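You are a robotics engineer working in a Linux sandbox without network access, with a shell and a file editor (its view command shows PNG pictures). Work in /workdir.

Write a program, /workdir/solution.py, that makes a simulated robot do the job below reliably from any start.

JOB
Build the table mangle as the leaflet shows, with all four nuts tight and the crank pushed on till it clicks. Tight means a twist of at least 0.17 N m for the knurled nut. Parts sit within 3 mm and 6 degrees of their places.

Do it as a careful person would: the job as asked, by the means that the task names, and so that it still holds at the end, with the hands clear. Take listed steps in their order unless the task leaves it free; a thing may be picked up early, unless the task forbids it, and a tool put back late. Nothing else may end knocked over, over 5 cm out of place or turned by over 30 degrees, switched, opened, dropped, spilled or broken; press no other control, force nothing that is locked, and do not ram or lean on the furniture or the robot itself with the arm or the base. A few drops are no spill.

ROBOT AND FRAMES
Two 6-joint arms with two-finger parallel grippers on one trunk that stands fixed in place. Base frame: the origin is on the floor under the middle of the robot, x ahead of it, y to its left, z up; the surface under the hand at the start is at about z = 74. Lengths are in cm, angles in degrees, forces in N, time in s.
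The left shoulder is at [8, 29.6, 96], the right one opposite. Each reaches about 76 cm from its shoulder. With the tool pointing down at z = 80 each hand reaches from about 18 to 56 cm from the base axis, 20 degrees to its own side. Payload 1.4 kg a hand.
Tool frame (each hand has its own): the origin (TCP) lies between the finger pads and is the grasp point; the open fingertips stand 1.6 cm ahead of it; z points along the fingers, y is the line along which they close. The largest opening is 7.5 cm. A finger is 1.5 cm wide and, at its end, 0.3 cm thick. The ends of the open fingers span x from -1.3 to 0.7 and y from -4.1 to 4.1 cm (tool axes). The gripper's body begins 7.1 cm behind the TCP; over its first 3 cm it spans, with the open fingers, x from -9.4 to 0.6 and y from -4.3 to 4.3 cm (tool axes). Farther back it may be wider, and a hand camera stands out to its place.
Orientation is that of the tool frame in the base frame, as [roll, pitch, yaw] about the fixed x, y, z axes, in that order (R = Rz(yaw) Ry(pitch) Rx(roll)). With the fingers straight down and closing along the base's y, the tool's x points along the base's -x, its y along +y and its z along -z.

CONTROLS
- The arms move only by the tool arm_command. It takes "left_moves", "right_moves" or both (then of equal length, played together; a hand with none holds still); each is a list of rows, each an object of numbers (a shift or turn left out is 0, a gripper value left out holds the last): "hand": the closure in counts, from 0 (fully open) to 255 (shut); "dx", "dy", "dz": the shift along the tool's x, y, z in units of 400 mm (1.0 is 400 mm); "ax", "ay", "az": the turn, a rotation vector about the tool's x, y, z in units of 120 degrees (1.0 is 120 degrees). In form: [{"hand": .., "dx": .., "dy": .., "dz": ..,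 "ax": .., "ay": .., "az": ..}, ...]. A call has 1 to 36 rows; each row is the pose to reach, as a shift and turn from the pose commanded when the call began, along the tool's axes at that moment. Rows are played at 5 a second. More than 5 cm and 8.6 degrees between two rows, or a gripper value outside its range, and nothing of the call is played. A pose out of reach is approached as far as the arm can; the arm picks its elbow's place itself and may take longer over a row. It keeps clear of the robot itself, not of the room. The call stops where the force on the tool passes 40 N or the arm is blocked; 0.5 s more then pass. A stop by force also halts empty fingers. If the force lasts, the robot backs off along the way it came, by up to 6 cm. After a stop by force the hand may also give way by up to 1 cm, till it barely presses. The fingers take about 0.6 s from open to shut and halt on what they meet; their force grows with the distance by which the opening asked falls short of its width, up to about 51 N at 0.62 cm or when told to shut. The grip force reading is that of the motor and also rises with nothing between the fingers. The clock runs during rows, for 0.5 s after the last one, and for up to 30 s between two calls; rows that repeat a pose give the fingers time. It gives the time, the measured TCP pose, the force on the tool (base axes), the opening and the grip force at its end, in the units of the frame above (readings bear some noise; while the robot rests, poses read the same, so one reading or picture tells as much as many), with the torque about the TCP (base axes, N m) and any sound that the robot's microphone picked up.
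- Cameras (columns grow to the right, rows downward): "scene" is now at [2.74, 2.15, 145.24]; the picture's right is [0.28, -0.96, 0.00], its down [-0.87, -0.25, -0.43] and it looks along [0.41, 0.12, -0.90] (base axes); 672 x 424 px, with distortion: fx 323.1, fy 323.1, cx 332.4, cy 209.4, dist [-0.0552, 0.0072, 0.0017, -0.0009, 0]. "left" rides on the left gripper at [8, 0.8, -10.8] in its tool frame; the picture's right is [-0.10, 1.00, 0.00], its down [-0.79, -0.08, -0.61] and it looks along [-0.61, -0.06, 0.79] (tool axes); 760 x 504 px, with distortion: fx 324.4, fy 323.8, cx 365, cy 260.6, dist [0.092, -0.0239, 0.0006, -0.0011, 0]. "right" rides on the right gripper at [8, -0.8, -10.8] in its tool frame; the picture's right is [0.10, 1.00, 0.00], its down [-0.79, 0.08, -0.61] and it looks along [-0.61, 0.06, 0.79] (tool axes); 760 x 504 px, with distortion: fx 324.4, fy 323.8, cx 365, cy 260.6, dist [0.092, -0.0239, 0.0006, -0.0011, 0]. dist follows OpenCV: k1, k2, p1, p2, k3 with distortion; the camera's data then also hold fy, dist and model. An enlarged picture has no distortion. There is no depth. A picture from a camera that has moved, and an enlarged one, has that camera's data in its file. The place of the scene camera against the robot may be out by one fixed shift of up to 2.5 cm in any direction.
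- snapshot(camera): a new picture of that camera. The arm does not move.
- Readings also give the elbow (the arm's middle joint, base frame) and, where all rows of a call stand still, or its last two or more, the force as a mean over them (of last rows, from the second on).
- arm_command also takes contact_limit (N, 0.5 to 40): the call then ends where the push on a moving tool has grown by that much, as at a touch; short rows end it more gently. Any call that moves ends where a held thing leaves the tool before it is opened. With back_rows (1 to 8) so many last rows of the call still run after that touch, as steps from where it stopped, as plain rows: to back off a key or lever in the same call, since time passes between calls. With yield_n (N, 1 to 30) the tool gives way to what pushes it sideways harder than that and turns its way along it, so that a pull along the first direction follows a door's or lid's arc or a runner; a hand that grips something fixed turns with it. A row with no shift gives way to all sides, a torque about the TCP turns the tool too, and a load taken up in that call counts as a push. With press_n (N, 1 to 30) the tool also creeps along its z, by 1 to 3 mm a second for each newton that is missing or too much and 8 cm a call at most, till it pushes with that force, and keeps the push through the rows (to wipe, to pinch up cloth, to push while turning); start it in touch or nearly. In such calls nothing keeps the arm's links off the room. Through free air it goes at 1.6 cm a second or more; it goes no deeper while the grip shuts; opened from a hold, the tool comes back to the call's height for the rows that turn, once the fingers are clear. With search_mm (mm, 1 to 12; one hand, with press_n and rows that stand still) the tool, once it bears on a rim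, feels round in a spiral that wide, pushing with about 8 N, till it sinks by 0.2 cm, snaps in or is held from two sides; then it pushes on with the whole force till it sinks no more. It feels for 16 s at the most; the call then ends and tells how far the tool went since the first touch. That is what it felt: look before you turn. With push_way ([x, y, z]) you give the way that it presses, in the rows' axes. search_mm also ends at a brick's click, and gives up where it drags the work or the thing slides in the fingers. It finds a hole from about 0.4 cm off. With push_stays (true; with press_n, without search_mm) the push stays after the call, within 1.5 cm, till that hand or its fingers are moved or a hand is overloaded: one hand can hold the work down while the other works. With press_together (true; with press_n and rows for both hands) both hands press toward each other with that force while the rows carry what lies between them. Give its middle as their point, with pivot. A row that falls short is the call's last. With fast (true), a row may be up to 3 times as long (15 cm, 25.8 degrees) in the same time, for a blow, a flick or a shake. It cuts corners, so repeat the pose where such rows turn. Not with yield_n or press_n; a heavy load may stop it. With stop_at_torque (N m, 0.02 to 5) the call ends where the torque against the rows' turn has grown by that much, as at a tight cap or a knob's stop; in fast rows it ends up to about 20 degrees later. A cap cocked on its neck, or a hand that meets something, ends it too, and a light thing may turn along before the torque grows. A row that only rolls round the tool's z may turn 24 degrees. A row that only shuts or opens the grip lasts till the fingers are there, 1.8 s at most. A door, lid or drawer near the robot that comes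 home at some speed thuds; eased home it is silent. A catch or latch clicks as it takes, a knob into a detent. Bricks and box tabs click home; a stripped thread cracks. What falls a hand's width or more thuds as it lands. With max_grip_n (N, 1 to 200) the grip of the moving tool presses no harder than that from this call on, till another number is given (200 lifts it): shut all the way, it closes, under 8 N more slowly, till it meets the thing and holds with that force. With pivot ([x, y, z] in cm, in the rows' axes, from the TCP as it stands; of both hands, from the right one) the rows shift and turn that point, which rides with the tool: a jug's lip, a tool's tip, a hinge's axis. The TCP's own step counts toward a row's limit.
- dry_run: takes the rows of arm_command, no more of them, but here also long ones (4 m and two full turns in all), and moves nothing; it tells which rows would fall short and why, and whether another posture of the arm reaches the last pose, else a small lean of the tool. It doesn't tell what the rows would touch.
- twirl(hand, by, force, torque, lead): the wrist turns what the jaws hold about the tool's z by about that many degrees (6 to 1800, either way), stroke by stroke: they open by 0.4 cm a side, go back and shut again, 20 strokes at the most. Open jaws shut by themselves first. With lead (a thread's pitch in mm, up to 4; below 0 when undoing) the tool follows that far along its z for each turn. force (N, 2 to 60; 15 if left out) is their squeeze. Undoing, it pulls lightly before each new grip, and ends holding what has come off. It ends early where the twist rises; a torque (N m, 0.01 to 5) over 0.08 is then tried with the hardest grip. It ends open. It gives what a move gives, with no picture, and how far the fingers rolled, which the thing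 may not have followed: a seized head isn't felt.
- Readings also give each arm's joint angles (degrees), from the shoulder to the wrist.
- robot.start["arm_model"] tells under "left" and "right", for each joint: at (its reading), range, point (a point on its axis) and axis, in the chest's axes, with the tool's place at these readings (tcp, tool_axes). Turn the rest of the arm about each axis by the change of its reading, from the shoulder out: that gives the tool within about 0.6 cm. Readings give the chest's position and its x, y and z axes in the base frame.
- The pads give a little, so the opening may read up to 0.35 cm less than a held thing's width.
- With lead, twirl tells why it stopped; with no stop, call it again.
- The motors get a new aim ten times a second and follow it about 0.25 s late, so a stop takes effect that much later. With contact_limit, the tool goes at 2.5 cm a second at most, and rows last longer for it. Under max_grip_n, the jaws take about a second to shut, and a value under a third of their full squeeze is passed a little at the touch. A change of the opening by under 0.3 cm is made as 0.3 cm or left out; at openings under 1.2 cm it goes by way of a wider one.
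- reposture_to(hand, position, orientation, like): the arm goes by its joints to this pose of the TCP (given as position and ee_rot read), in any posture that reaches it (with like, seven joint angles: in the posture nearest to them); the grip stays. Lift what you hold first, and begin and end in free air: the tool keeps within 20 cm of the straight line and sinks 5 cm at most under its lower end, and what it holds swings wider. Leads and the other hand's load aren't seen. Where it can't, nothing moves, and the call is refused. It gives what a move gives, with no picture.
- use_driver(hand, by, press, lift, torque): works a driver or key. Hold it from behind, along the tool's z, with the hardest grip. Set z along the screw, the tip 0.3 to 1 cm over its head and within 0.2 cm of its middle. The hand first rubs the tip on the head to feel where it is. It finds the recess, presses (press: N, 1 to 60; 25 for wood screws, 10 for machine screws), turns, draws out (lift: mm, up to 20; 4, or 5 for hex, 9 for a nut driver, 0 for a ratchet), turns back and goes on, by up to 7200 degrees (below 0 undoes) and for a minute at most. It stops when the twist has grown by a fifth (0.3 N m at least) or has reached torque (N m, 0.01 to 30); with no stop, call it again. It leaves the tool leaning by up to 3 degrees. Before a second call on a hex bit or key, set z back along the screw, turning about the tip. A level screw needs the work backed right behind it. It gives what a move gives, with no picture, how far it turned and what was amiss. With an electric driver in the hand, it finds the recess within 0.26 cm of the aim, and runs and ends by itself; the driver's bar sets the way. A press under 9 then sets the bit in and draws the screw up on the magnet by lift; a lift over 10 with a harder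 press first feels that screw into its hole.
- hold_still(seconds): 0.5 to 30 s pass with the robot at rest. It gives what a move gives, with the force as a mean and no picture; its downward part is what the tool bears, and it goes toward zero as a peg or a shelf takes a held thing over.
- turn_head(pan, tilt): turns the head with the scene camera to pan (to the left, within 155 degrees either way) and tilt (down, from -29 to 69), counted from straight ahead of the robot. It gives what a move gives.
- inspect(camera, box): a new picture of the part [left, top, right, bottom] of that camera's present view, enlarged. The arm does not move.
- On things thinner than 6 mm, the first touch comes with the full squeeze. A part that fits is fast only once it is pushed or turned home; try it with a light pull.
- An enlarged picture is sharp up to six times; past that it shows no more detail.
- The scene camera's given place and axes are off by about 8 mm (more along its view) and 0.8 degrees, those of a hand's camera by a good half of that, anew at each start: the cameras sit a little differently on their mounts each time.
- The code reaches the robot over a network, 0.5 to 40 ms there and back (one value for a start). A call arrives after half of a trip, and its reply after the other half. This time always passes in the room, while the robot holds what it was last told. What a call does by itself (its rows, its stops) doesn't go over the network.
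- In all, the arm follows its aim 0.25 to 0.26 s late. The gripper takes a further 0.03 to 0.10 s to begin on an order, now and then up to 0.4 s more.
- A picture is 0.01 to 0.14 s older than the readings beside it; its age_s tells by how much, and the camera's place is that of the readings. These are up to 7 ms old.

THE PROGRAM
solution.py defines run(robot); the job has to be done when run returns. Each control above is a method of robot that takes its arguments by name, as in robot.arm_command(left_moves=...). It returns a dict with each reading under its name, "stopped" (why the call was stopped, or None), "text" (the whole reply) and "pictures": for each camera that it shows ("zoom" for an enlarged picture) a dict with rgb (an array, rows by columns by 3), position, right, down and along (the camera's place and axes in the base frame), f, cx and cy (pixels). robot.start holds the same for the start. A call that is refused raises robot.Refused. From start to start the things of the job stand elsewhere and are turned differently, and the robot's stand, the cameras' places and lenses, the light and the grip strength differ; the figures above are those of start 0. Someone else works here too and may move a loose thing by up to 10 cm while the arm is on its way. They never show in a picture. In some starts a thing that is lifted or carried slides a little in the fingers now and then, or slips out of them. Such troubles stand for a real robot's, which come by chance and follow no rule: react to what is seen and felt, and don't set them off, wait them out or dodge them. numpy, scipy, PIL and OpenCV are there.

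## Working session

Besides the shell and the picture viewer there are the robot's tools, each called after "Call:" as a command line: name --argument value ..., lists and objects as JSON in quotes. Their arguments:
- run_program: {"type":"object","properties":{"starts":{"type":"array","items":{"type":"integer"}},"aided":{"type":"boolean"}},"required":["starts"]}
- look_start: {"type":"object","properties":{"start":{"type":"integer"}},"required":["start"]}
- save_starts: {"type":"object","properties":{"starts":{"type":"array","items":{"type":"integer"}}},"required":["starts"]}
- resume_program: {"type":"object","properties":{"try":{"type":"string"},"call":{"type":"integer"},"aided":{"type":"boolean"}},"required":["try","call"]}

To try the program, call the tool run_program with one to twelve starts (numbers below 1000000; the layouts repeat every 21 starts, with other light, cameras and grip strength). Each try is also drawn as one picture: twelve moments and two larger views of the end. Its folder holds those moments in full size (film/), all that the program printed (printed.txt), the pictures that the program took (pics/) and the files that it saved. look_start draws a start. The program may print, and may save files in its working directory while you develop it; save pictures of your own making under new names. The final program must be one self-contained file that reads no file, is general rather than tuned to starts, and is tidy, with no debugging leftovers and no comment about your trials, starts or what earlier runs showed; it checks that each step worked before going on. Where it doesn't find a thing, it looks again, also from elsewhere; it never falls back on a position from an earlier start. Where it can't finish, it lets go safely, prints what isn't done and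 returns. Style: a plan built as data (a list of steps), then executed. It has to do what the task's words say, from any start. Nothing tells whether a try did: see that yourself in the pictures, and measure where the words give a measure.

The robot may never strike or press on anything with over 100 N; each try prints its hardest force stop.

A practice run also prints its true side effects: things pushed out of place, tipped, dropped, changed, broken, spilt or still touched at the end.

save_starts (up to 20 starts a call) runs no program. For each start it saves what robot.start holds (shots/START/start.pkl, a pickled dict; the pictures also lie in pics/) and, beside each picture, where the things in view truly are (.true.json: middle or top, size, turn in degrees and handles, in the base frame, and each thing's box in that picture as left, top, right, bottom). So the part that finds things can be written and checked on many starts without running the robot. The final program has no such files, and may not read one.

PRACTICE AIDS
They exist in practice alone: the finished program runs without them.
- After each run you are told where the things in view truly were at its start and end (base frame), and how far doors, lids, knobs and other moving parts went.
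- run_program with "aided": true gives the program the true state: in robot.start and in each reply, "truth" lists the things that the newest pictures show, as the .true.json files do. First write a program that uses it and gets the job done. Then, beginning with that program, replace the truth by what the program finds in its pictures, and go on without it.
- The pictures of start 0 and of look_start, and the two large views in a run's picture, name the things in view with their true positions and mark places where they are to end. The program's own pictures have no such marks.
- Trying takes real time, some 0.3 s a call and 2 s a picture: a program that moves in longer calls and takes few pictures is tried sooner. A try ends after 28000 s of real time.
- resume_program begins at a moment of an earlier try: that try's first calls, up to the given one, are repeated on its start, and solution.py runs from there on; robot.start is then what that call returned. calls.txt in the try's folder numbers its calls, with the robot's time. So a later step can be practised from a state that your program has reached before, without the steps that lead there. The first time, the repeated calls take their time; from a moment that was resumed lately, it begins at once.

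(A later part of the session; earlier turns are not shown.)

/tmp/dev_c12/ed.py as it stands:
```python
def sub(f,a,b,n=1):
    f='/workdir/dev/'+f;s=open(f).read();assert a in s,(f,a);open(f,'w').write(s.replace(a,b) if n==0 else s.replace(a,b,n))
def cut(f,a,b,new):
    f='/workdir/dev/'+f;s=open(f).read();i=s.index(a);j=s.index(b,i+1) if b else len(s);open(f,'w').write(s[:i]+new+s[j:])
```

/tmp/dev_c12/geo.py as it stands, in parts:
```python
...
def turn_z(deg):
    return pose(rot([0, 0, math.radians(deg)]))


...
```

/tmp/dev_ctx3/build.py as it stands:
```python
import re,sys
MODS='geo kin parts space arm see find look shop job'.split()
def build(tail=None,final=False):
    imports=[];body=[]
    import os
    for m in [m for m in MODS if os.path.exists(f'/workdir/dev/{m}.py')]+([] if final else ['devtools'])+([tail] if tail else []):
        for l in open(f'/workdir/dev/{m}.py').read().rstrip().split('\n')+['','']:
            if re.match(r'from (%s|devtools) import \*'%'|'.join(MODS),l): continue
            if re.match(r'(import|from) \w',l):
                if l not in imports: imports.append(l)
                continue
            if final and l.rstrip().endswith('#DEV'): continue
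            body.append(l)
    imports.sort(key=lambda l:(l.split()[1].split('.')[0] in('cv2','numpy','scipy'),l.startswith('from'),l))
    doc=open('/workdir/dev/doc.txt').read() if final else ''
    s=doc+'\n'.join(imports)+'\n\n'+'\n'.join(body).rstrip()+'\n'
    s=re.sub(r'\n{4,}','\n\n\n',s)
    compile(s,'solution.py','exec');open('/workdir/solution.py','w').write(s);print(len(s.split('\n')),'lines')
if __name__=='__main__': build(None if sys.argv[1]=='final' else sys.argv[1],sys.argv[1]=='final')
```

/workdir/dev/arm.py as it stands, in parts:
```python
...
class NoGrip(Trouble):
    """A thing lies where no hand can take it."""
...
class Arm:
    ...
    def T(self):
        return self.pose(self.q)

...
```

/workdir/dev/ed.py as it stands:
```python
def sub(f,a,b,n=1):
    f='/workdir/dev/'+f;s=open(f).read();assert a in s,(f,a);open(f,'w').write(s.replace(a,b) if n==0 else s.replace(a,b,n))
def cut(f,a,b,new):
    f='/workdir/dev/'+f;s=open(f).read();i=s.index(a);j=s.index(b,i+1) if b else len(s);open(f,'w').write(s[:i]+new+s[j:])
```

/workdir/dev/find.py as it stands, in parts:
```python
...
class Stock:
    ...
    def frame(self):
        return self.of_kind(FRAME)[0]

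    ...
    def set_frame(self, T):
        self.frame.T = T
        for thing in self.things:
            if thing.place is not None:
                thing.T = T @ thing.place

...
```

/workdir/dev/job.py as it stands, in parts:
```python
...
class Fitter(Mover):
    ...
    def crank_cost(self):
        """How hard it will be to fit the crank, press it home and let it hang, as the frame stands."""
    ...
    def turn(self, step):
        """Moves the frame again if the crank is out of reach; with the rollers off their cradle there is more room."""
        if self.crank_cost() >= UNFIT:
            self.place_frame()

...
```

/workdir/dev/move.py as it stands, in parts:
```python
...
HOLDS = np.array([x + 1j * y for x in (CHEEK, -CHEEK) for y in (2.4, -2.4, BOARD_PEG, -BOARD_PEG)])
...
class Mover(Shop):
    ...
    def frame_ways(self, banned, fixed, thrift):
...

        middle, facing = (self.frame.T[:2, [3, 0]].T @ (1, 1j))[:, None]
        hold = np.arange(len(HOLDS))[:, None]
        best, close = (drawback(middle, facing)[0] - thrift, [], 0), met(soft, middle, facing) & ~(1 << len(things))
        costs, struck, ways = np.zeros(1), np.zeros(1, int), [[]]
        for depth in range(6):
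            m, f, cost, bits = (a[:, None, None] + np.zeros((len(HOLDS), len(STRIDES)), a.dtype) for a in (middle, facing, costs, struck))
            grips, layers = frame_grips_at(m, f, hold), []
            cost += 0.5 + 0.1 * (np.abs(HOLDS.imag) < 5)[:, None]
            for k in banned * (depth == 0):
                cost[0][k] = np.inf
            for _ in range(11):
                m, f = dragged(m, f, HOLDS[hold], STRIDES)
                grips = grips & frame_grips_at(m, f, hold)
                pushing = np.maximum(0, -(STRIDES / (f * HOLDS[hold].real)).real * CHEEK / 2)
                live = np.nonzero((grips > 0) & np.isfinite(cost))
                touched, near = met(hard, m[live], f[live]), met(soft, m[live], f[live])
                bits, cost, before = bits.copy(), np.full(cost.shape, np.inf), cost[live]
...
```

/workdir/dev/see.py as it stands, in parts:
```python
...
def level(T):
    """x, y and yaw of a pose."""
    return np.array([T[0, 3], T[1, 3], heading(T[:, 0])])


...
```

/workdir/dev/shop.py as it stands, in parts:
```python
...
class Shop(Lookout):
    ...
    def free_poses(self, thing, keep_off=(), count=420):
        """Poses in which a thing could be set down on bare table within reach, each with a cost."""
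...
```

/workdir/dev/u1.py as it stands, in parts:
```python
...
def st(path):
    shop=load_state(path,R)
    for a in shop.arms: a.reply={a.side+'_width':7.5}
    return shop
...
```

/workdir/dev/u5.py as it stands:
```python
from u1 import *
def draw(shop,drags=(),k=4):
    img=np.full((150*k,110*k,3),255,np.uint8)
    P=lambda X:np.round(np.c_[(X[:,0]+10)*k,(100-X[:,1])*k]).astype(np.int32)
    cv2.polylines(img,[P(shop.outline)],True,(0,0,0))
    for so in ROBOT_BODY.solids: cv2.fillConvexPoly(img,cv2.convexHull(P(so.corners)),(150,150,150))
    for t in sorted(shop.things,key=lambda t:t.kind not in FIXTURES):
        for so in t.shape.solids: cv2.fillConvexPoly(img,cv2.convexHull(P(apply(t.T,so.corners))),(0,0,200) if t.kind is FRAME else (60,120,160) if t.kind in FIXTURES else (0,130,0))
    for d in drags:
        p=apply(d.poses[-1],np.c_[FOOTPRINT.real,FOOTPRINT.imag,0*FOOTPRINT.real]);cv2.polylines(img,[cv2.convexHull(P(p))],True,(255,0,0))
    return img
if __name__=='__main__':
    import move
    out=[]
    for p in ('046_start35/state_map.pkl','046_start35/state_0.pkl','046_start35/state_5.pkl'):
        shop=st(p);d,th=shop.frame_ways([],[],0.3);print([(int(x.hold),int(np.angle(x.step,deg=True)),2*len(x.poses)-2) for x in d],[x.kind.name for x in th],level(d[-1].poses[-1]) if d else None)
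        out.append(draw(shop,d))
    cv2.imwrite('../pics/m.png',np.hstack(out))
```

```bash
cd /workdir/dev; cat > /tmp/e.py <<'E'
from ed import *
sub('move.py','''            cost += 0.5 + 0.1 * (np.abs(HOLDS.imag) < 5)[:, None]
''','''            cost += np.where(np.abs(HOLDS.imag) > 5, 0.5, 0.6 if rollers else np.inf)[:, None]
''')
E
export PYTHONPATH=.:$PYTHONPATH; python3 /tmp/e.py; cat > u6.py <<'E'
from u5 import *
import sys
def mock(shop,log):
    def drag_frame(drag,arm,g):
        print('  DRAG',arm.side,g,int(drag.hold),int(np.angle(drag.step,deg=True)),2*len(drag.poses)-2,level(drag.poses[-1]));log.append(drag);shop.set_frame(drag.poses[-1])
    def clear_away(thing,keep):
        fp=shop.free_poses(thing,keep);print('  CLEAR',thing.kind.name,len(fp))
        if not fp: raise NoGrip('x')
        thing.T=min(fp,key=lambda p:p[0])[1]
    shop.drag_frame,shop.clear_away=drag_frame,clear_away
if __name__=='__main__':
  out=[]
  for p,flip in (('046_start35/state_5.pkl',0),('046_start35/state_5.pkl',1),('046_start21/state_5.pkl',0)):
    shop=st(p);log=[];mock(shop,log)
    if flip: shop.set_frame(shop.frame.T@turn_z(180))
    t=time.time();shop.turn(None);print(p,flip,level(shop.frame.T),shop.crank_cost(),time.time()-t)
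    out.append(draw(shop,log))
  cv2.imwrite('../pics/m.png',np.hstack(out))
E
rm -f ../pics/m.png; V=1 timeout 560 python3 u6.py | grep -v '^ways'
```

```text
crank end [38.96 15.76  9.96] [30.    7.04  1.75] 1.0
way [(7, 119, 8), (3, -75, 8), (7, 90, 22), (3, 165, 14)] []
  DRAG right 14 7 119 8 [37.16 18.94 -7.51]
way [(3, -75, 8), (7, 90, 22), (3, 165, 14)] []
  DRAG right 0 3 -75 8 [ 40.87  13.06 -17.39]
way [(7, 90, 22), (3, 165, 14)] []
way [(6, 75, 2), (7, 90, 20), (3, 165, 14)] []
  DRAG left 17 6 75 2 [ 40.69  14.37 -21.13]
way [(7, 90, 20), (3, 165, 14)] []
way [(6, 75, 2), (7, 90, 16), (3, 165, 16)] []
  DRAG left 17 6 75 2 [ 40.5   15.75 -24.7 ]
way [(7, 90, 16), (3, 165, 16)] []
way [(7, 105, 8), (7, 75, 10), (3, 165, 14)] []
way [(6, 59, 4), (7, 90, 12), (3, 165, 16)] []
  DRAG left 17 6 59 4 [ 40.84  18.17 -32.59]
way [(7, 90, 12), (3, 165, 16)] []
way [(7, 105, 10), (7, 59, 4), (3, 165, 14)] []
way [(7, 119, 6), (7, 75, 8), (3, 165, 14)] []
way [(6, -90, 2), (7, 90, 14), (3, 165, 16)] []
  DRAG left 17 6 -90 2 [ 41.29  16.42 -30.51]
way [(7, 90, 14), (3, 165, 16)] []
way [(6, 59, 8), (3, 165, 22)] []
way [(7, 75, 6), (7, 105, 10), (3, 165, 14)] []
way [(7, 105, 12), (7, 59, 4), (3, 165, 14)] []
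way [(6, -165, 2), (7, 90, 16), (3, 165, 14)] []
  DRAG left 17 6 -165 2 [ 40.25  16.47 -26.28]
way [(7, 90, 16), (3, 165, 14)] []
way [(7, 135, 4), (7, 75, 14), (3, 165, 14)] []
way [(7, 105, 12), (7, 45, 6), (3, 165, 14)] []
way [(6, 45, 2), (7, 90, 14), (3, 165, 14)] []
  DRAG left 17 6 45 2 [ 40.75  17.31 -30.6 ]
way [(7, 90, 14), (3, 165, 14)] []
way [(6, -120, 2), (7, 90, 16), (3, 165, 14)] []
  DRAG left 17 6 -120 2 [ 40.56  16.08 -26.79]
way [(7, 90, 16), (3, 165, 14)] []
way [(7, 75, 10), (3, 165, 22)] []
way [(6, 59, 2), (7, 90, 14), (3, 165, 14)] []
  DRAG left 17 6 59 2 [ 40.72  17.29 -30.73]
way [(7, 90, 14), (3, 165, 14)] []
way [(6, -120, 2), (7, 90, 16), (3, 165, 14)] []
  DRAG left 17 6 -120 2 [ 40.53  16.06 -26.93]
way [(7, 90, 16), (3, 165, 14)] []
way [(7, 75, 10), (3, 165, 22)] []
way [(6, 59, 2), (7, 90, 14), (3, 165, 14)] []
  DRAG left 17 6 59 2 [ 40.69  17.28 -30.87]
way [(7, 90, 14), (3, 165, 14)] []
way [(7, 75, 8), (3, 165, 22)] []
way [(6, -135, 2), (7, 90, 16), (3, 165, 14)] []
  DRAG left 17 6 -135 2 [ 40.18  16.42 -26.63]
way [(7, 90, 16), (3, 165, 14)] []
way [(7, 75, 10), (3, 165, 22)] []
way [(7, 105, 12), (7, 45, 6), (3, 165, 14)] []
way [(6, 45, 2), (7, 90, 14), (3, 165, 14)] []
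  DRAG left 17 6 45 2 [ 40.68  17.27 -30.94]
way [(7, 90, 14), (3, 165, 14)] []
crank end [ 40.68  17.27 -30.94] [30.    4.09  1.01] 1.0
046_start35/state_5.pkl 0 [ 40.68  17.27 -30.94] 30.0 92.02621269226074
crank end [  38.96   15.76 -170.04] [30. inf 10.] 0.21
way [(2, 119, 8), (6, -75, 8), (2, 90, 22), (6, 165, 8)] []
  DRAG right 42 2 119 8 [ 37.16  18.94 172.49]
way [(6, -75, 8), (2, 90, 22), (6, 165, 8)] []
  DRAG right 28 6 -75 8 [ 40.87  13.06 162.61]
way [(2, 90, 22), (6, 165, 8)] []
way [(2, 75, 10), (2, 105, 12), (6, 165, 10)] []
  DRAG left 3 2 75 10 [ 43.6   17.58 141.95]
way [(2, 105, 12), (6, 165, 10)] []
way [(2, 119, 12), (2, 29, 4), (6, 165, 8)] []
way [(2, 150, 4), (2, 90, 10), (6, 165, 10)] []
way [(3, 59, 2), (6, 165, 22)] []
way [(3, 45, 2), (6, 165, 22)] []
way [(3, 29, 2), (6, 165, 22)] []
way [(6, 150, 2), (2, 105, 10), (6, 165, 10)] []
  DRAG right 28 6 150 2 [ 42.49  18.82 139.29]
way [(2, 105, 10), (6, 165, 10)] []
way [(2, 45, 2), (6, 165, 20)] []
way [(2, 135, 8), (2, 59, 6), (6, 165, 8)] []
way [(3, -135, 6), (2, 90, 16), (6, 165, 10)] []
  DRAG left 45 3 -135 6 [ 40.99  15.93 151.56]
way [(2, 90, 16), (6, 165, 10)] []
way [(3, -120, 2), (2, 90, 18), (6, 165, 10)] []
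  DRAG left 45 3 -120 2 [ 40.79  14.75 155.45]
way [(2, 90, 18), (6, 165, 10)] []
way [(3, 75, 2), (2, 90, 16), (6, 165, 10)] []
  DRAG left 45 3 75 2 [ 40.61  16.19 152.03]
way [(2, 90, 16), (6, 165, 10)] []
way [(2, 105, 14), (2, 29, 4), (6, 165, 10)] []
way [(2, -90, 2), (2, 90, 18), (6, 165, 10)] []
way [(3, -105, 2), (2, 90, 18), (6, 165, 10)] []
  DRAG left 45 3 -105 2 [ 40.76  14.72 155.28]
way [(2, 90, 18), (6, 165, 10)] []
way [(2, 75, 10), (6, 165, 20)] []
way [(3, 75, 2), (2, 90, 16), (6, 165, 10)] []
  DRAG left 45 3 75 2 [ 40.57  16.17 151.87]
way [(2, 90, 16), (6, 165, 10)] []
way [(2, 75, 10), (6, 165, 16)] []
way [(2, 105, 14), (2, 29, 4), (6, 165, 10)] []
way [(3, -105, 2), (2, 90, 18), (6, 165, 10)] []
  DRAG left 45 3 -105 2 [ 40.73  14.7  155.11]
way [(2, 90, 18), (6, 165, 10)] []
way [(2, 75, 10), (6, 165, 20)] []
way [(3, 75, 2), (2, 90, 16), (6, 165, 10)] []
  DRAG left 45 3 75 2 [ 40.54  16.15 151.71]
way [(2, 90, 16), (6, 165, 10)] []
way [(2, 75, 10), (6, 165, 16)] []
way [(3, -105, 2), (2, 90, 18), (6, 165, 10)] []
  DRAG left 45 3 -105 2 [ 40.69  14.67 154.94]
way [(2, 90, 18), (6, 165, 10)] []
way [(2, 75, 10), (6, 165, 20)] []
way [(3, 75, 2), (2, 90, 16), (6, 165, 10)] []
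  DRAG left 45 3 75 2 [ 40.51  16.13 151.54]
way [(2, 90, 16), (6, 165, 10)] []
crank end [ 40.51  16.13 151.54] [0.34 3.71 2.04] 0.79
046_start35/state_5.pkl 1 [ 40.51  16.13 151.54] 9.091292074114762 92.8098795413971
crank end [36.85 18.1  47.01] [30.    2.97  1.21] 1.0
way [(2, 165, 4), (2, 150, 2), (6, -30, 2), (2, 165, 4), (6, -45, 6)] ['knurled nut']
  CLEAR knurled nut 420
way [(2, 165, 6), (6, -14, 2), (2, 165, 4), (6, -45, 6)] []
  DRAG left 42 2 165 6 [34.29 19.25 60.09]
way [(6, -14, 2), (2, 165, 4), (6, -45, 6)] []
way [(6, 0, 2), (2, 180, 4), (2, 150, 2), (6, -30, 6)] []
way [(2, -30, 2), (7, 29, 2), (2, 165, 6), (6, -45, 6)] []
  DRAG left 42 2 -30 2 [35.06 18.29 56.26]
way [(7, 29, 2), (2, 165, 6), (6, -45, 6)] []
way [(2, 45, 2), (2, 180, 2), (6, -30, 2), (2, 180, 4), (2, 150, 2), (6, -30, 6)] []
  DRAG left 42 2 45 2 [35.77 19.78 53.41]
way [(2, 180, 2), (6, -30, 2), (2, 180, 4), (2, 150, 2), (6, -30, 6)] []
  DRAG left 42 2 180 2 [34.85 19.68 57.76]
way [(6, -30, 2), (2, 180, 4), (2, 150, 2), (6, -30, 6)] []
way [(2, 165, 2), (6, -45, 4), (2, 135, 2), (6, -45, 6)] []
  DRAG left 42 2 165 2 [33.99 20.18 62.05]
way [(6, -45, 4), (2, 135, 2), (6, -45, 6)] []
way [(6, -30, 12)] ['spring']
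  CLEAR spring 420
way [(6, -30, 12)] []
way [(6, -75, 2), (6, -14, 12)] []
way [(2, 165, 2), (6, -30, 10)] []
way [(2, 150, 2), (6, -45, 6), (6, -14, 4)] []
way [(2, 180, 2), (6, -30, 10)] []
way [(7, -120, 2), (7, 45, 2), (6, -30, 12)] []
way [(7, -90, 2), (6, -30, 12)] ['feed board']
  CLEAR feed board 228
way [(7, -90, 2), (6, -30, 12)] []
way [(7, -105, 2), (6, -30, 12)] []
way [] []
crank end [33.99 20.18 62.05] [11.15  2.74  1.01] 1.0
046_start21/state_5.pkl 0 [33.99 20.18 62.05] 14.888383844051893 50.60677933692932
```

```bash
cd /workdir; ls; ls dev; wc -l dev/*.py; cat dev/build.py; cat L
```

```text
L
bak
dev
pics
runs
shots
solution.py
start0
__pycache__
a1.pkl
a1.py
a2.py
a3.pkl
a3.py
a4.py
arm.py
build.py
c1.py
d1.py
d10.py
d2.py
d3.py
d4.py
d5.py
d6.py
d7.py
d8.py
d9.py
dbg.py
devtools.py
e1.py
e10.py
e11.py
e12.py
e13.py
e2.py
e3.py
e4.py
e5.py
e6.py
e7.py
e8.py
e9.py
ed.py
find.py
frame0.pkl
g1.py
g2.pkl
g2.py
geo.py
h1.py
job.py
k0.py
k1.py
kin.py
lib0.py
look.py
m1.py
m2.py
maps.py
mont.py
move.py
old
p1.py
parts.py
parts0.py
q1.py
q10.py
q11.py
q12.py
q13.py
q14.py
q2.py
q3.py
q4.py
q5.py
q6.py
q7.py
q8.py
q9.py
s1.py
s2.py
s3.py
s4.py
s5.py
s6.py
see.py
shop.py
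sight.pkl
space.py
t1.py
t10.py
t2.py
t3.py
t4.py
t5.py
t6.py
t7.py
t8.py
t9.py
u1.py
u2.py
u3.py
u4.py
u5.py
u6.py
v1.py
v10.py
v11.py
v12.py
v2.py
v3.py
v4.py
v5.py
v6.py
v7.py
v8.py
v9.py
    56 dev/a1.py
    21 dev/a2.py
    13 dev/a3.py
    25 dev/a4.py
   367 dev/arm.py
    19 dev/build.py
    33 dev/c1.py
    17 dev/d1.py
     5 dev/d10.py
    25 dev/d2.py
    13 dev/d3.py
    10 dev/d4.py
    12 dev/d5.py
    16 dev/d6.py
    10 dev/d7.py
    11 dev/d8.py
    16 dev/d9.py
    81 dev/dbg.py
   126 dev/devtools.py
    18 dev/e1.py
     6 dev/e10.py
     8 dev/e11.py
    21 dev/e12.py
     5 dev/e13.py
    18 dev/e2.py
    23 dev/e3.py
     9 dev/e4.py
    14 dev/e5.py
     5 dev/e6.py
    16 dev/e7.py
    13 dev/e8.py
    16 dev/e9.py
     4 dev/ed.py
   133 dev/find.py
    15 dev/g1.py
    56 dev/g2.py
   511 dev/geo.py
    28 dev/h1.py
   546 dev/job.py
    20 dev/k0.py
    10 dev/k1.py
   106 dev/kin.py
    99 dev/lib0.py
   238 dev/look.py
    21 dev/m1.py
    13 dev/m2.py
    38 dev/maps.py
    10 dev/mont.py
   409 dev/move.py
    46 dev/p1.py
   188 dev/parts.py
     3 dev/parts0.py
    11 dev/q1.py
    10 dev/q10.py
    24 dev/q11.py
    10 dev/q12.py
    32 dev/q13.py
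    24 dev/q14.py
    13 dev/q2.py
     8 dev/q3.py
    28 dev/q4.py
    14 dev/q5.py
    33 dev/q6.py
     6 dev/q7.py
    26 dev/q8.py
     9 dev/q9.py
    20 dev/s1.py
     9 dev/s2.py
    22 dev/s3.py
    17 dev/s4.py
    24 dev/s5.py
    10 dev/s6.py
   296 dev/see.py
   326 dev/shop.py
   109 dev/space.py
    15 dev/t1.py
    16 dev/t10.py
     6 dev/t2.py
    21 dev/t3.py
    17 dev/t4.py
    12 dev/t5.py
     8 dev/t6.py
    15 dev/t7.py
    23 dev/t8.py
    19 dev/t9.py
    14 dev/u1.py
     6 dev/u2.py
    25 dev/u3.py
    31 dev/u4.py
    18 dev/u5.py
    18 dev/u6.py
    12 dev/v1.py
    48 dev/v10.py
    26 dev/v11.py
     7 dev/v12.py
    10 dev/v2.py
    15 dev/v3.py
    22 dev/v4.py
    21 dev/v5.py
    19 dev/v6.py
    22 dev/v7.py
    11 dev/v8.py
     5 dev/v9.py
  5105 total
import re,sys
MODS='geo kin parts space arm see find look shop move job'.split()
def build(tail=None,final=False):
    imports=[];body=[]
    import os
    for m in [m for m in MODS if os.path.exists(f'/workdir/dev/{m}.py')]+([] if final else ['devtools'])+([tail] if tail else []):
        for l in open(f'/workdir/dev/{m}.py').read().rstrip().split('\n')+['','']:
            if re.match(r'from (%s|devtools) import \*'%'|'.join(MODS),l): continue
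            if re.match(r'(import|from) \w',l):
                if l not in imports: imports.append(l)
                continue
            if final and l.rstrip().endswith('#DEV'): continue
            body.append(l)
    imports.sort(key=lambda l:(l.split()[1].split('.')[0] in('cv2','numpy','scipy'),l.startswith('from'),l))
    doc=open('/workdir/dev/doc.txt').read() if final else ''
    s=doc+'\n'.join(imports)+'\n\n'+'\n'.join(body).rstrip()+'\n'
    s=re.sub(r'\n{4,}','\n\n\n',s)
    compile(s,'solution.py','exec');open('/workdir/solution.py','w').write(s);print(len(s.split('\n')),'lines')
if __name__=='__main__': build(None if sys.argv[1]=='final' else sys.argv[1],sys.argv[1]=='final')
#!/bin/bash
# L run-pattern from to [exclude-regex]
cd /workdir; d=$(ls -d runs/$1|tail -1); awk -v a=${2:-0} -v b=${3:-99999} '{n=substr($1,2)+0; if ($1 ~ /^c[0-9]+$/) on=(n>=a&&n<=b); if(on) print}' $d/log.txt | grep -v -e ' large ' -e ' sight ' | grep -E -v "${4:-XXXX}" | sed 's/-0\.00/0/g; s/0\.00/0/g; s/ 0\./ ./g; s/-0\./-./g; s/\[0\./[./g; s/wooden bearing/wood/; s/brass bearing/brass/; s/knurled nut/nut/; s/sag .*//' | cut -c1-${W:-170}
```

```bash
cd /workdir/dev; cat geo.py
```

```text
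import copy
import math
import cv2
import numpy as np
from scipy.linalg import block_diag
from scipy.spatial.transform import Rotation

# ---------------------------------------------------------------- poses

def unit(v):
    v = np.asarray(v, float)
    return v / np.maximum(np.linalg.norm(v, axis=-1, keepdims=True), 1e-12)


def rot(v):
    return cv2.Rodrigues(np.array(v, float))[0]


def rvec(R):
    return Rotation.from_matrix(R[..., :3, :3]).as_rotvec()


def pose(R=None, p=(0, 0, 0)):
    T = np.eye(4)
    if R is not None:
        T[:3, :3] = R[:3, :3]
    T[:3, 3] = p
    return T


def shift(x=0., y=0., z=0.):
    return pose(None, (x, y, z))


def turn_x(deg):
    return pose(rot([math.radians(deg), 0, 0]))


def turn_y(deg):
    return pose(rot([0, math.radians(deg), 0]))


def turn_z(deg):
    return pose(rot([0, 0, math.radians(deg)]))


def inv(T):
    out = np.array(T, float)
    out[..., :3, :3] = np.swapaxes(T[..., :3, :3], -1, -2)
    out[..., :3, 3:] = -out[..., :3, :3] @ T[..., :3, 3:]
    return out


def apply(T, X):
    """Points carried by a pose, or by each of a stack of poses."""
    X = np.asarray(X, float)
    return X @ np.swapaxes(T[..., :3, :3], -1, -2) + (T[..., None, :3, 3] if X.ndim > 1 else T[..., :3, 3])


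def twist(v):
    """Pose from a shift (cm) and a rotation vector (rad)."""
    return pose(rot(v[3:6]), v[:3])


def untwist(T):
    return np.concatenate([T[..., :3, 3], rvec(T)], -1)


def adjoint(T):
    """Carries a small twist from the frame T into the frame that T is given in."""
    R = T[:3, :3]
    return np.block([[R, np.cross(T[:3, 3], R.T).T], [np.zeros((3, 3)), R]])


def stiffness(shifts, turns, frame=None):
    """Information of a pose known to within these spreads (cm, degrees) along the axes of a frame set in it."""
    W = np.diag(np.r_[np.broadcast_to(shifts, 3), np.radians(np.broadcast_to(turns, 3))] ** -2.)
    A = np.eye(6) if frame is None else adjoint(inv(frame))
    return A.T @ W @ A


def between(A, B, step, degrees=360.):
    """Evenly spaced poses from A (left out) to B."""
    distance, angle = gap(A, B)
    n = max(1, math.ceil(max(distance / step, angle / degrees)))
    turn, way = rvec(inv(A) @ B), B[:3, 3] - A[:3, 3]
    return np.array([pose(A[:3, :3] @ rot(turn * k / n), A[:3, 3] + way * k / n) for k in range(1, n + 1)])


def gap(A, B):
    """Distance (cm) and angle (degrees) between two poses."""
    cosine = (np.sum(A[:3, :3] * B[:3, :3]) - 1) / 2
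    return float(np.linalg.norm(A[:3, 3] - B[:3, 3])), math.degrees(math.acos(min(1., max(-1., cosine))))


def heading(v):
    return math.degrees(math.atan2(v[1], v[0]))


def wrap(deg):
    return (deg + 180) % 360 - 180


# ---------------------------------------------------------------- shapes

class Solid:
    """Convex body spanned between two polygons with the same number of corners."""

    def __init__(self, a, b, tag='', drawn=True):
        a, b = np.asarray(a, float), np.asarray(b, float)
        n = len(a)
        self.tag, self.drawn, self.corners = tag, drawn, np.vstack([a, b])
        a1, b1 = np.roll(a, -1, 0), np.roll(b, -1, 0)
        normals = unit(np.vstack([np.cross(b1 - a, b - a1), np.cross(a, a1).sum(0), np.cross(b, b1).sum(0)]))
        points = np.vstack([(a + a1 + b + b1) / 4, a.mean(0), b.mean(0)])
        normals *= np.sign(((points - self.corners.mean(0)) * normals).sum(1))[:, None]
        self.planes = np.c_[normals, -(self.corners @ normals.T).max(0)]
        k = np.arange(n)
        self.edges = np.vstack([np.c_[k, (k + 1) % n, k, k * 0 + n],
                                np.c_[k + n, (k + 1) % n + n, k, k * 0 + n + 1],
                                np.c_[k, k + n, k, (k - 1) % n]])

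    def moved(self, T):
        a, b = np.split(apply(T, self.corners), 2)
        return Solid(a, b, self.tag, self.drawn)


def section(outline, axis, at):
    return np.insert(np.asarray(outline, float), axis, at, axis=1)


def prism(outline, axis, lo, hi, tag='', drawn=True):
    return Solid(section(outline, axis, lo), section(outline, axis, hi), tag, drawn)


def rectangle(u0, u1, v0, v1):
    return np.array([(u0, v0), (u1, v0), (u1, v1), (u0, v1)], float)


def box(x0, x1, y0, y1, z0, z1, tag='', drawn=True):
    return prism(rectangle(x0, x1, y0, y1), 2, z0, z1, tag, drawn)


def circle(r, centre=(0, 0), n=32):
    a = np.arange(n) * 2 * np.pi / n
    return np.c_[np.cos(a), np.sin(a)] * r + centre


def rounded(hu, hv, r):
    a = np.radians([q * 90 + k * 15 for q in range(4) for k in range(7)])
    signs = np.repeat([(1, 1), (-1, 1), (-1, -1), (1, -1)], 7, axis=0)
    return signs * (hu - r, hv - r) + np.c_[np.cos(a), np.sin(a)] * r


def cone(axis, centre, r0, r1, lo, hi, tag='', n=32):
    return Solid(section(circle(r0, centre, n), axis, lo), section(circle(r1, centre, n), axis, hi), tag)


def tube(a, b, r):
    across = np.linalg.svd([b - a])[2][1:]
    return Solid(a + circle(r, n=8) @ across, b + circle(r, n=8) @ across, drawn=False)


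def rod(axis, centre, r, lo, hi, tag='', bevel=(0, 0), n=32):
    """Cylinder along an axis as a list of solids, with chamfers at its ends."""
    s = np.sign(hi - lo)
    a, b = lo + s * bevel[0], hi - s * bevel[1]
    out = [cone(axis, centre, r, r, a, b, tag, n)]
    if bevel[0]:
        out.append(cone(axis, centre, r - bevel[0], r, lo, a, tag, n))
    if bevel[1]:
        out.append(cone(axis, centre, r, r - bevel[1], b, hi, tag, n))
    return out


def ring(outline, axis, at):
    points = section(outline, axis, at)
    return np.vstack([points, points[:1]])


class Shape:
    """Union of solids with sample points on its edges; wires are extra lines such as the rims of holes.

    doubt tells how far the edges that show in a picture may lie from these."""

    def __init__(self, solids, wires=(), spacing=0.25, layout=None, doubt=0.08):
        self.solids, self.doubt = solids, doubt
        self.planes = np.vstack([s.planes for s in solids])
        self.first = np.cumsum([0] + [len(s.planes) for s in solids[:-1]])
        self.corners = np.vstack([s.corners for s in solids])
        self.centres = np.array([s.corners.mean(0) for s in solids])
        self.radii = np.array([np.linalg.norm(s.corners - c, axis=1).max() for s, c in zip(solids, self.centres)])
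        self.lo, self.hi = self.corners.min(0), self.corners.max(0)
        self.centre = (self.lo + self.hi) / 2
        self.radius = np.linalg.norm(self.corners - self.centre, axis=1).max()
        segments = [np.hstack([s.corners[s.edges[:, 0]], s.corners[s.edges[:, 1]],
                               s.planes[s.edges[:, 2], :3], s.planes[s.edges[:, 3], :3]]) for s in solids if s.drawn]
        segments += [np.hstack([w[:-1], w[1:], np.zeros((len(w) - 1, 6))]) for w in wires]
        tags = [s.tag for s in solids if s.drawn] + ['wire'] * len(wires)
        tags = np.repeat(tags, [len(s) for s in segments])
        segments = np.vstack(segments) if segments else np.zeros((0, 12))
        a, b, n1, n2 = np.split(segments, 4, axis=1)
        if layout is None:
            length = np.linalg.norm(b - a, axis=1)
            marks = np.arange(spacing / 2, length.sum(), spacing)
            index = np.searchsorted(np.cumsum(length), marks)
            long = np.nonzero(length > 1.5 * spacing)[0]
            counts = np.round(length[long] / spacing).astype(int)
            short = length[index] <= 1.5 * spacing
            along = np.r_[1 - (np.cumsum(length)[index] - marks)[short] / length[index[short]],
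                          np.concatenate([(np.arange(c) + 0.5) / c for c in counts] + [[]])]
            index = np.r_[index[short], np.repeat(long, counts)]
            keep = self._exposed(a[index] + along[:, None] * (b - a)[index], unit(b - a)[index], n1[index], n2[index])
            layout = index[keep], along[keep]
        self.layout = index, along = layout
        self.points = a[index] + along[:, None] * (b - a)[index]
        self.tangents, self.n1, self.n2, self.tags = unit(b - a)[index], n1[index], n2[index], tags[index]
        self.wire = ~self.n1.any(1)
        self.smooth = (self.n1 * self.n2).sum(1) > 0.93

    def _exposed(self, points, tangents, n1, n2):
        """Edge samples that are neither buried nor on a flat seam between two solids."""
        keep = np.ones(len(points), bool)
        smooth = (n1 * n2).sum(1) > 0.93
        keep[smooth] = self.distance(points[smooth] + 0.004 * n1[smooth]) > 0
        sharp = np.nonzero(n1.any(1) & ~smooth)[0]
        u, v = n1[sharp], np.cross(tangents[sharp], n1[sharp])
        filled = sum(self.distance(points[sharp] + 0.02 * (math.cos(a) * u + math.sin(a) * v)) < 0
                     for a in (np.arange(24) + 0.5) * np.pi / 12)
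        keep[sharp] = (np.abs(filled - 12) > 1) & (filled < 23)
        return keep

    def distance(self, X):
        """Lower bound of the distance from points to the shape, negative inside."""
        if not len(X):
            return np.zeros(0)
        return np.maximum.reduceat(X @ self.planes[:, :3].T + self.planes[:, 3], self.first, axis=1).min(1)

    def blocks(self, X, eye, grow=-0.015):
        """Which of the points are hidden from the eye by this shape."""
        hidden = np.zeros(len(X), bool)
        ray = eye - X
        reach = (ray * ray).sum(1)
        for solid, centre, radius in zip(self.solids, self.centres, self.radii):
            t = np.clip(((centre - X) * ray).sum(1) / reach, 0, 1)
            near = np.nonzero((np.linalg.norm(X + t[:, None] * ray - centre, axis=1) < radius + abs(grow)) & ~hidden)[0]
            if len(near):
                d = X[near] @ solid.planes[:, :3].T + solid.planes[:, 3] - grow
                rate = ray[near] @ solid.planes[:, :3].T
                rate[rate == 0] = 1e-12
                t = -d / rate
                hidden[near] = np.where(rate < 0, t, 0).max(1).clip(0) < np.where(rate > 0, t, 1).min(1).clip(None, 1)
        return hidden

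    def outline(self, eye):
        """Indices of the edge samples in sight of the eye, and which of them lie on a silhouette."""
        view = eye - self.points
        f1, f2 = (view * self.n1).sum(1) > 0, (view * self.n2).sum(1) > 0
        index = np.nonzero(self.wire | (f1 != f2) | (f1 & f2 & ~self.smooth))[0]
        index = index[~self.blocks(self.points[index], eye)]
        return index, (f1 != f2)[index]


# ---------------------------------------------------------------- pictures

class View:
    """A picture without lens distortion and the pose of its camera."""

    def __init__(self, picture, T=None):
        self.rgb = np.ascontiguousarray(picture['rgb'])
        self.f, self.c = float(picture['f']), np.array([picture['cx'], picture['cy']], float)
        self.size = np.array(self.rgb.shape[1::-1])
        self.valid = np.ones(self.rgb.shape[:2], np.uint8)
        if picture.get('dist') is not None:
            K = np.array([[self.f, 0, self.c[0]], [0, picture.get('fy', self.f), self.c[1]], [0, 0, 1]])
            straight = np.array([[self.f, 0, self.c[0]], [0, self.f, self.c[1]], [0, 0, 1]])
            maps = cv2.initUndistortRectifyMap(K, np.array(picture['dist'], float), None, straight,
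                                               tuple(map(int, self.size)), cv2.CV_32FC1)
            self.rgb = cv2.remap(self.rgb, *maps, cv2.INTER_LINEAR, borderMode=cv2.BORDER_REPLICATE)
            self.valid = cv2.remap(self.valid, *maps, cv2.INTER_NEAREST)
        axes = np.array([picture['right'], picture['down'], picture['along']], float).T
        self.T = pose(Rotation.from_matrix(axes).as_matrix(), picture['position']) if T is None else T
        self.glare = cv2.blur(self.rgb, (5, 5))[..., :2].min(2) > 248
        self.cover, self.tool, self._smoothed = [], None, {}

    def shrunk(self, factor):
        """The same view with fewer pixels."""
        if factor > 0.9:
            return self
        size = tuple(int(n) for n in self.size * factor)
        ratio, out = np.array(size) / self.size, copy.copy(self)
        out.rgb, out.valid, glare = (cv2.resize(a, size, interpolation=cv2.INTER_AREA)
                                     for a in (self.rgb, self.valid, self.glare.astype(np.uint8)))
        out.f, out.c, out.size = self.f * ratio.mean(), (self.c + 0.5) * ratio - 0.5, np.array(size)
        out.glare, out._smoothed = glare > 0, {}
        return out

    def pixels(self, Y):
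        """Pixels of points given in the camera's frame."""
        return Y[..., :2] / np.maximum(Y[..., 2:], 0.3) * self.f + self.c

    def project(self, X):
        return self.pixels(apply(inv(self.T), X))

    def inside(self, uv, border=2):
        ok = ((uv >= border) & (uv < self.size - 1 - border)).all(-1)
        ij = np.clip(uv, 0, self.size - 1).astype(int)
        return ok & (self.valid[ij[..., 1], ij[..., 0]] > 0)

    def on_plane(self, uv, z):
        """Where the rays of pixels meet the level plane at height z."""
        uv = np.asarray(uv, float)
        ray = np.concatenate([(uv - self.c) / self.f, np.ones(uv.shape[:-1] + (1,))], -1) @ self.T[:3, :3].T
        return self.T[:3, 3] + ray * ((z - self.T[2, 3]) / np.minimum(ray[..., 2:], -1e-3))

    def tones(self, blur):
        """Log brightness and two log colour ratios, smoothed."""
        if blur not in self._smoothed:
            log = np.log(cv2.GaussianBlur(self.rgb.astype(np.float32), (0, 0), blur) + 14)
            mix = np.array([[0.35, 0.45, 0.2], [1.1, -1.1, 0], [0.45, 0.45, -0.9]], np.float32)
            self._smoothed[blur] = log @ mix.T
        return self._smoothed[blur]

    def mask(self, shape, T):
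        """Silhouette of a shape at the pose T."""
        out = np.zeros(self.rgb.shape[:2], np.uint8)
        M = inv(self.T) @ T
        for solid in shape.solids:
            Y = apply(M, solid.corners)
            if Y[:, 2].max() > 0.5:
                cv2.fillConvexPoly(out, cv2.convexHull(np.round(self.pixels(Y) * 8).astype(np.int32)), 1, shift=3)
        return out


def sample(image, uv):
    uv = uv.astype(np.float32)
    return cv2.remap(image, uv[..., 0], uv[..., 1], cv2.INTER_LINEAR, borderMode=cv2.BORDER_REPLICATE)


def in_sight(view, shape, T, cover=(), most=500):
    """The edge samples of a shape that show in a view, and which of them lie on a silhouette."""
    M = inv(view.T) @ T
    index, contour = shape.outline(inv(M)[:3, 3])
    Y = apply(M, shape.points[index])
    uv = view.pixels(Y)
    step = view.pixels(Y + 0.05 * shape.tangents[index] @ M[:3, :3].T) - uv
    k = np.nonzero((Y[:, 2] > 2) & view.inside(uv) & (np.linalg.norm(step, axis=1) * Y[:, 2] > 0.01 * view.f))[0]
    k = k[::1 + len(k) // (4 * most)]
    for other, U, grow in list(cover) + [c for c in view.cover if c[0] is not shape]:
        k = k[~other.blocks(apply(inv(U) @ T, shape.points[index[k]]), apply(inv(U), view.T[:3, 3]), grow)]
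    if len(k) > most:
        k = k[np.linspace(0, len(k) - 1, most).astype(int)]
    return index[k], contour[k]


class Trace:
    """The edges of a shape that are in sight in one view, each with the image edges found across it."""

    def __init__(self, view, shape, T, reach, shown=None):
        M = inv(view.T) @ T
        index, self.contour = shown or in_sight(view, shape, T)
        self.view, self.reach, self.doubt, self.points, self.n = view, reach, shape.doubt, shape.points[index], len(index)
        Y = apply(M, self.points)
        self.uv = view.pixels(Y)
        if not self.n:
            return
        along = unit(view.pixels(Y + 0.05 * shape.tangents[index] @ M[:3, :3].T) - self.uv)
        self.normal = along[:, ::-1] * (1, -1)
        self.scale = view.f / np.median(Y[:, 2])
        pitch = max(1., reach * self.scale / 24)
        half = max(3, int(reach * self.scale / pitch) + 2)
        offsets = np.arange(-half, half + 1) * pitch
        grid = self.uv[:, None] + offsets[None, :, None] * self.normal[:, None]
        image = view.tones(0.9 if pitch < 1.6 else 1.8 if pitch < 3.2 else 3.5)
        profile = sum(sample(image, grid + s * 2.2 * pitch * along[:, None]) for s in (-1, 0, 1)) / 3
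        slope = np.linalg.norm(profile[:, 2:] - profile[:, :-2], axis=2)
        a, b, c = slope[:, :-2], slope[:, 1:-1], slope[:, 2:]
        peak = np.where((b > a) & (b >= c), b, 0)
        best = np.argsort(-peak, axis=1)[:, :5]
        fraction = 0.5 * (a - c) / np.minimum(a - 2 * b + c, -1e-6)
        self.found = offsets[2:-2][best] + pitch * np.take_along_axis(fraction, best, 1).clip(-0.5, 0.5)
        strength = np.take_along_axis(peak, best, 1)
        self.strength = strength ** 2 / (strength ** 2 + 0.12 ** 2)

    def offsets(self, M):
        """How far each sample lies across its edge when the shape is at M in the camera's frame."""
        Y = apply(M, self.points)
        return ((self.view.pixels(Y) - self.uv) * self.normal).sum(1), Y

    def match(self, offsets, sigma):
        """Soft assignment: residual (pixels) and weight of each sample."""
        residual = self.found - offsets[:, None]
        w = self.strength * np.exp(-0.5 * (residual / sigma) ** 2)
        total = w.sum(1)
        return (w * residual).sum(1) / (total + 1e-9), total / (total + 0.12)

    def jacobian(self, M, Y):
        """Change of the offsets with a small motion of the shape in its own frame."""
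        g = np.c_[self.normal, -(self.normal * Y[:, :2]).sum(1) / Y[:, 2]] * (self.view.f / Y[:, 2:]) @ M[:3, :3]
        return np.c_[g, np.cross(self.points, g)]

    def equations(self, T, width):
        """Normal equations for a small motion of the shape in its own frame, from the edges within a share of the reach."""
        M, sigma = inv(self.view.T) @ T, max(1., width * self.reach * self.scale)
        offsets, Y = self.offsets(M)
        residual, weight = self.match(offsets, sigma)
        weight, J = weight * min(1., 40 / self.n) / (sigma ** 2 + (self.doubt * self.scale) ** 2), self.jacobian(M, Y)
        return J.T @ (J * weight[:, None]), J.T @ (weight * residual)

    def support(self, T, tolerance):
        """For each sample, how well an image edge bears it out (0 to 1)."""
        residual = self.found - self.offsets(inv(self.view.T) @ T)[0][:, None]
        return (self.strength * np.exp(-0.5 * (residual / max(1., tolerance * self.scale)) ** 2)).max(1)


WIDTHS = (0.6, 0.45, 0.35, 0.25, 0.2)


def fit_pose(views, shape, T, reaches, prior, cover=(), most=500):
    """Slides the shape's edges onto the image edges. prior is (pose, 6x6 information in the shape's frame)."""
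    anchor, hold = prior
    for count, reach in enumerate(reaches):
        if count % 2 == 0:
            shown = [in_sight(view, shape, T, cover, most) for view in views]
        traces = [Trace(view, shape, T, reach, s) for view, s in zip(views, shown) if len(s[0]) > 5]
        for width in WIDTHS:
            information, pull = hold, hold @ untwist(inv(T) @ anchor)
            for H, g in (trace.equations(T, width) for trace in traces):
                information, pull = information + H, pull + g
            T = T @ twist(np.linalg.solve(information, pull))
    return T, information


def edge_score(views, shape, T, tolerance, cover=(), most=500):
    """Mean support of the shape's visible edges, silhouettes counting double."""
    total, count = 0., 1e-9
    for view in views:
        t = Trace(view, shape, T, 2.5 * tolerance, in_sight(view, shape, T, cover, most))
        if t.n:
            weights = 0.5 + 0.5 * t.contour
            total, count = total + weights @ t.support(T, tolerance), count + weights.sum()
    return total / count


class Bundle:
    """Bodies that are fitted to several views together. Each hangs on another one by a soft tie; body 0 stands still."""

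    def __init__(self):
        self.ties, self.places, self.cameras, self.shapes, self.sights = [(0, np.eye(4), np.eye(6))], [np.eye(4)], [], [], []

    def add(self, base, anchor, hold, shape=None, cover=(), views=None):
        """Adds a body that is expected at some pose in its base. Returns its number."""
        self.ties.append((base, anchor, hold))
        self.places.append(anchor)
        if shape:
            self.shapes.append((len(self.places) - 1, shape, cover, views))
        return len(self.places) - 1

    def carry(self, view, body):
        """Lets the camera of a view ride on a body."""
        self.cameras.append((view, body, inv(self.pose(body)) @ view.T))

    def pose(self, k):
        return self.pose(self.ties[k][0]) @ self.places[k] if k else np.eye(4)

    def motion(self, k):
        """How a body moves, in its own frame, with small changes of all the places."""
        own = np.eye(6, 6 * len(self.places), 6 * k)
        return own + adjoint(inv(self.places[k])) @ self.motion(self.ties[k][0]) if k else 0 * own

    def arrange(self, places):
        self.places = list(places)
        for view, body, mount in self.cameras:
            view.T = self.pose(body) @ mount

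    def strains(self):
        """For each tie, the way back to its anchor and its pull."""
        ways = [untwist(inv(place) @ anchor) for place, (_, anchor, _) in zip(self.places, self.ties)]
        return np.concatenate(ways), np.concatenate([hold @ way for way, (_, _, hold) in zip(ways, self.ties)])

    def watch(self, most):
        """Works out which edges are in sight."""
        self.sights = [(body, shape, view, carrier, in_sight(view, shape, self.pose(body), cover, most))
                       for body, shape, cover, views in self.shapes for view, carrier, _ in self.cameras if views is None or view in views]

    def traces(self, reach, sights=None):
        return [(body, carrier, Trace(view, shape, self.pose(body), reach, shown))
                for body, shape, view, carrier, shown in (self.sights if sights is None else sights) if len(shown[0]) > 5]

    def fit(self, reaches):
        for reach in reaches:
            traces = self.traces(reach)
            for width in WIDTHS:
                information, pull = block_diag(*(hold for _, _, hold in self.ties)), self.strains()[1]
                for body, carrier, trace in traces:
                    T = self.pose(body)
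                    H, g = trace.equations(T, width)
                    J = self.motion(body) - adjoint(inv(T) @ self.pose(carrier)) @ self.motion(carrier)
                    information, pull = information + J.T @ H @ J, pull + J.T @ g
                steps = np.linalg.solve(information, pull).reshape(-1, 6)
                self.arrange(place @ twist(step) for place, step in zip(self.places, steps))

    def share(self, tolerance, sights):
        """The mean support of the edges in some of the sights."""
        support = [t.support(self.pose(body), tolerance) for body, _, t in self.traces(2.5 * tolerance, sights)]
        return np.concatenate(support).mean() if support else 0.

    def merit(self, tolerance):
        """The support of all edges in sight, less the strain of the ties."""
        support = sum(t.support(self.pose(body), tolerance).sum() * min(1., 40 / t.n) for body, _, t in self.traces(2.5 * tolerance))
        return support - np.dot(*self.strains()) / 2
```

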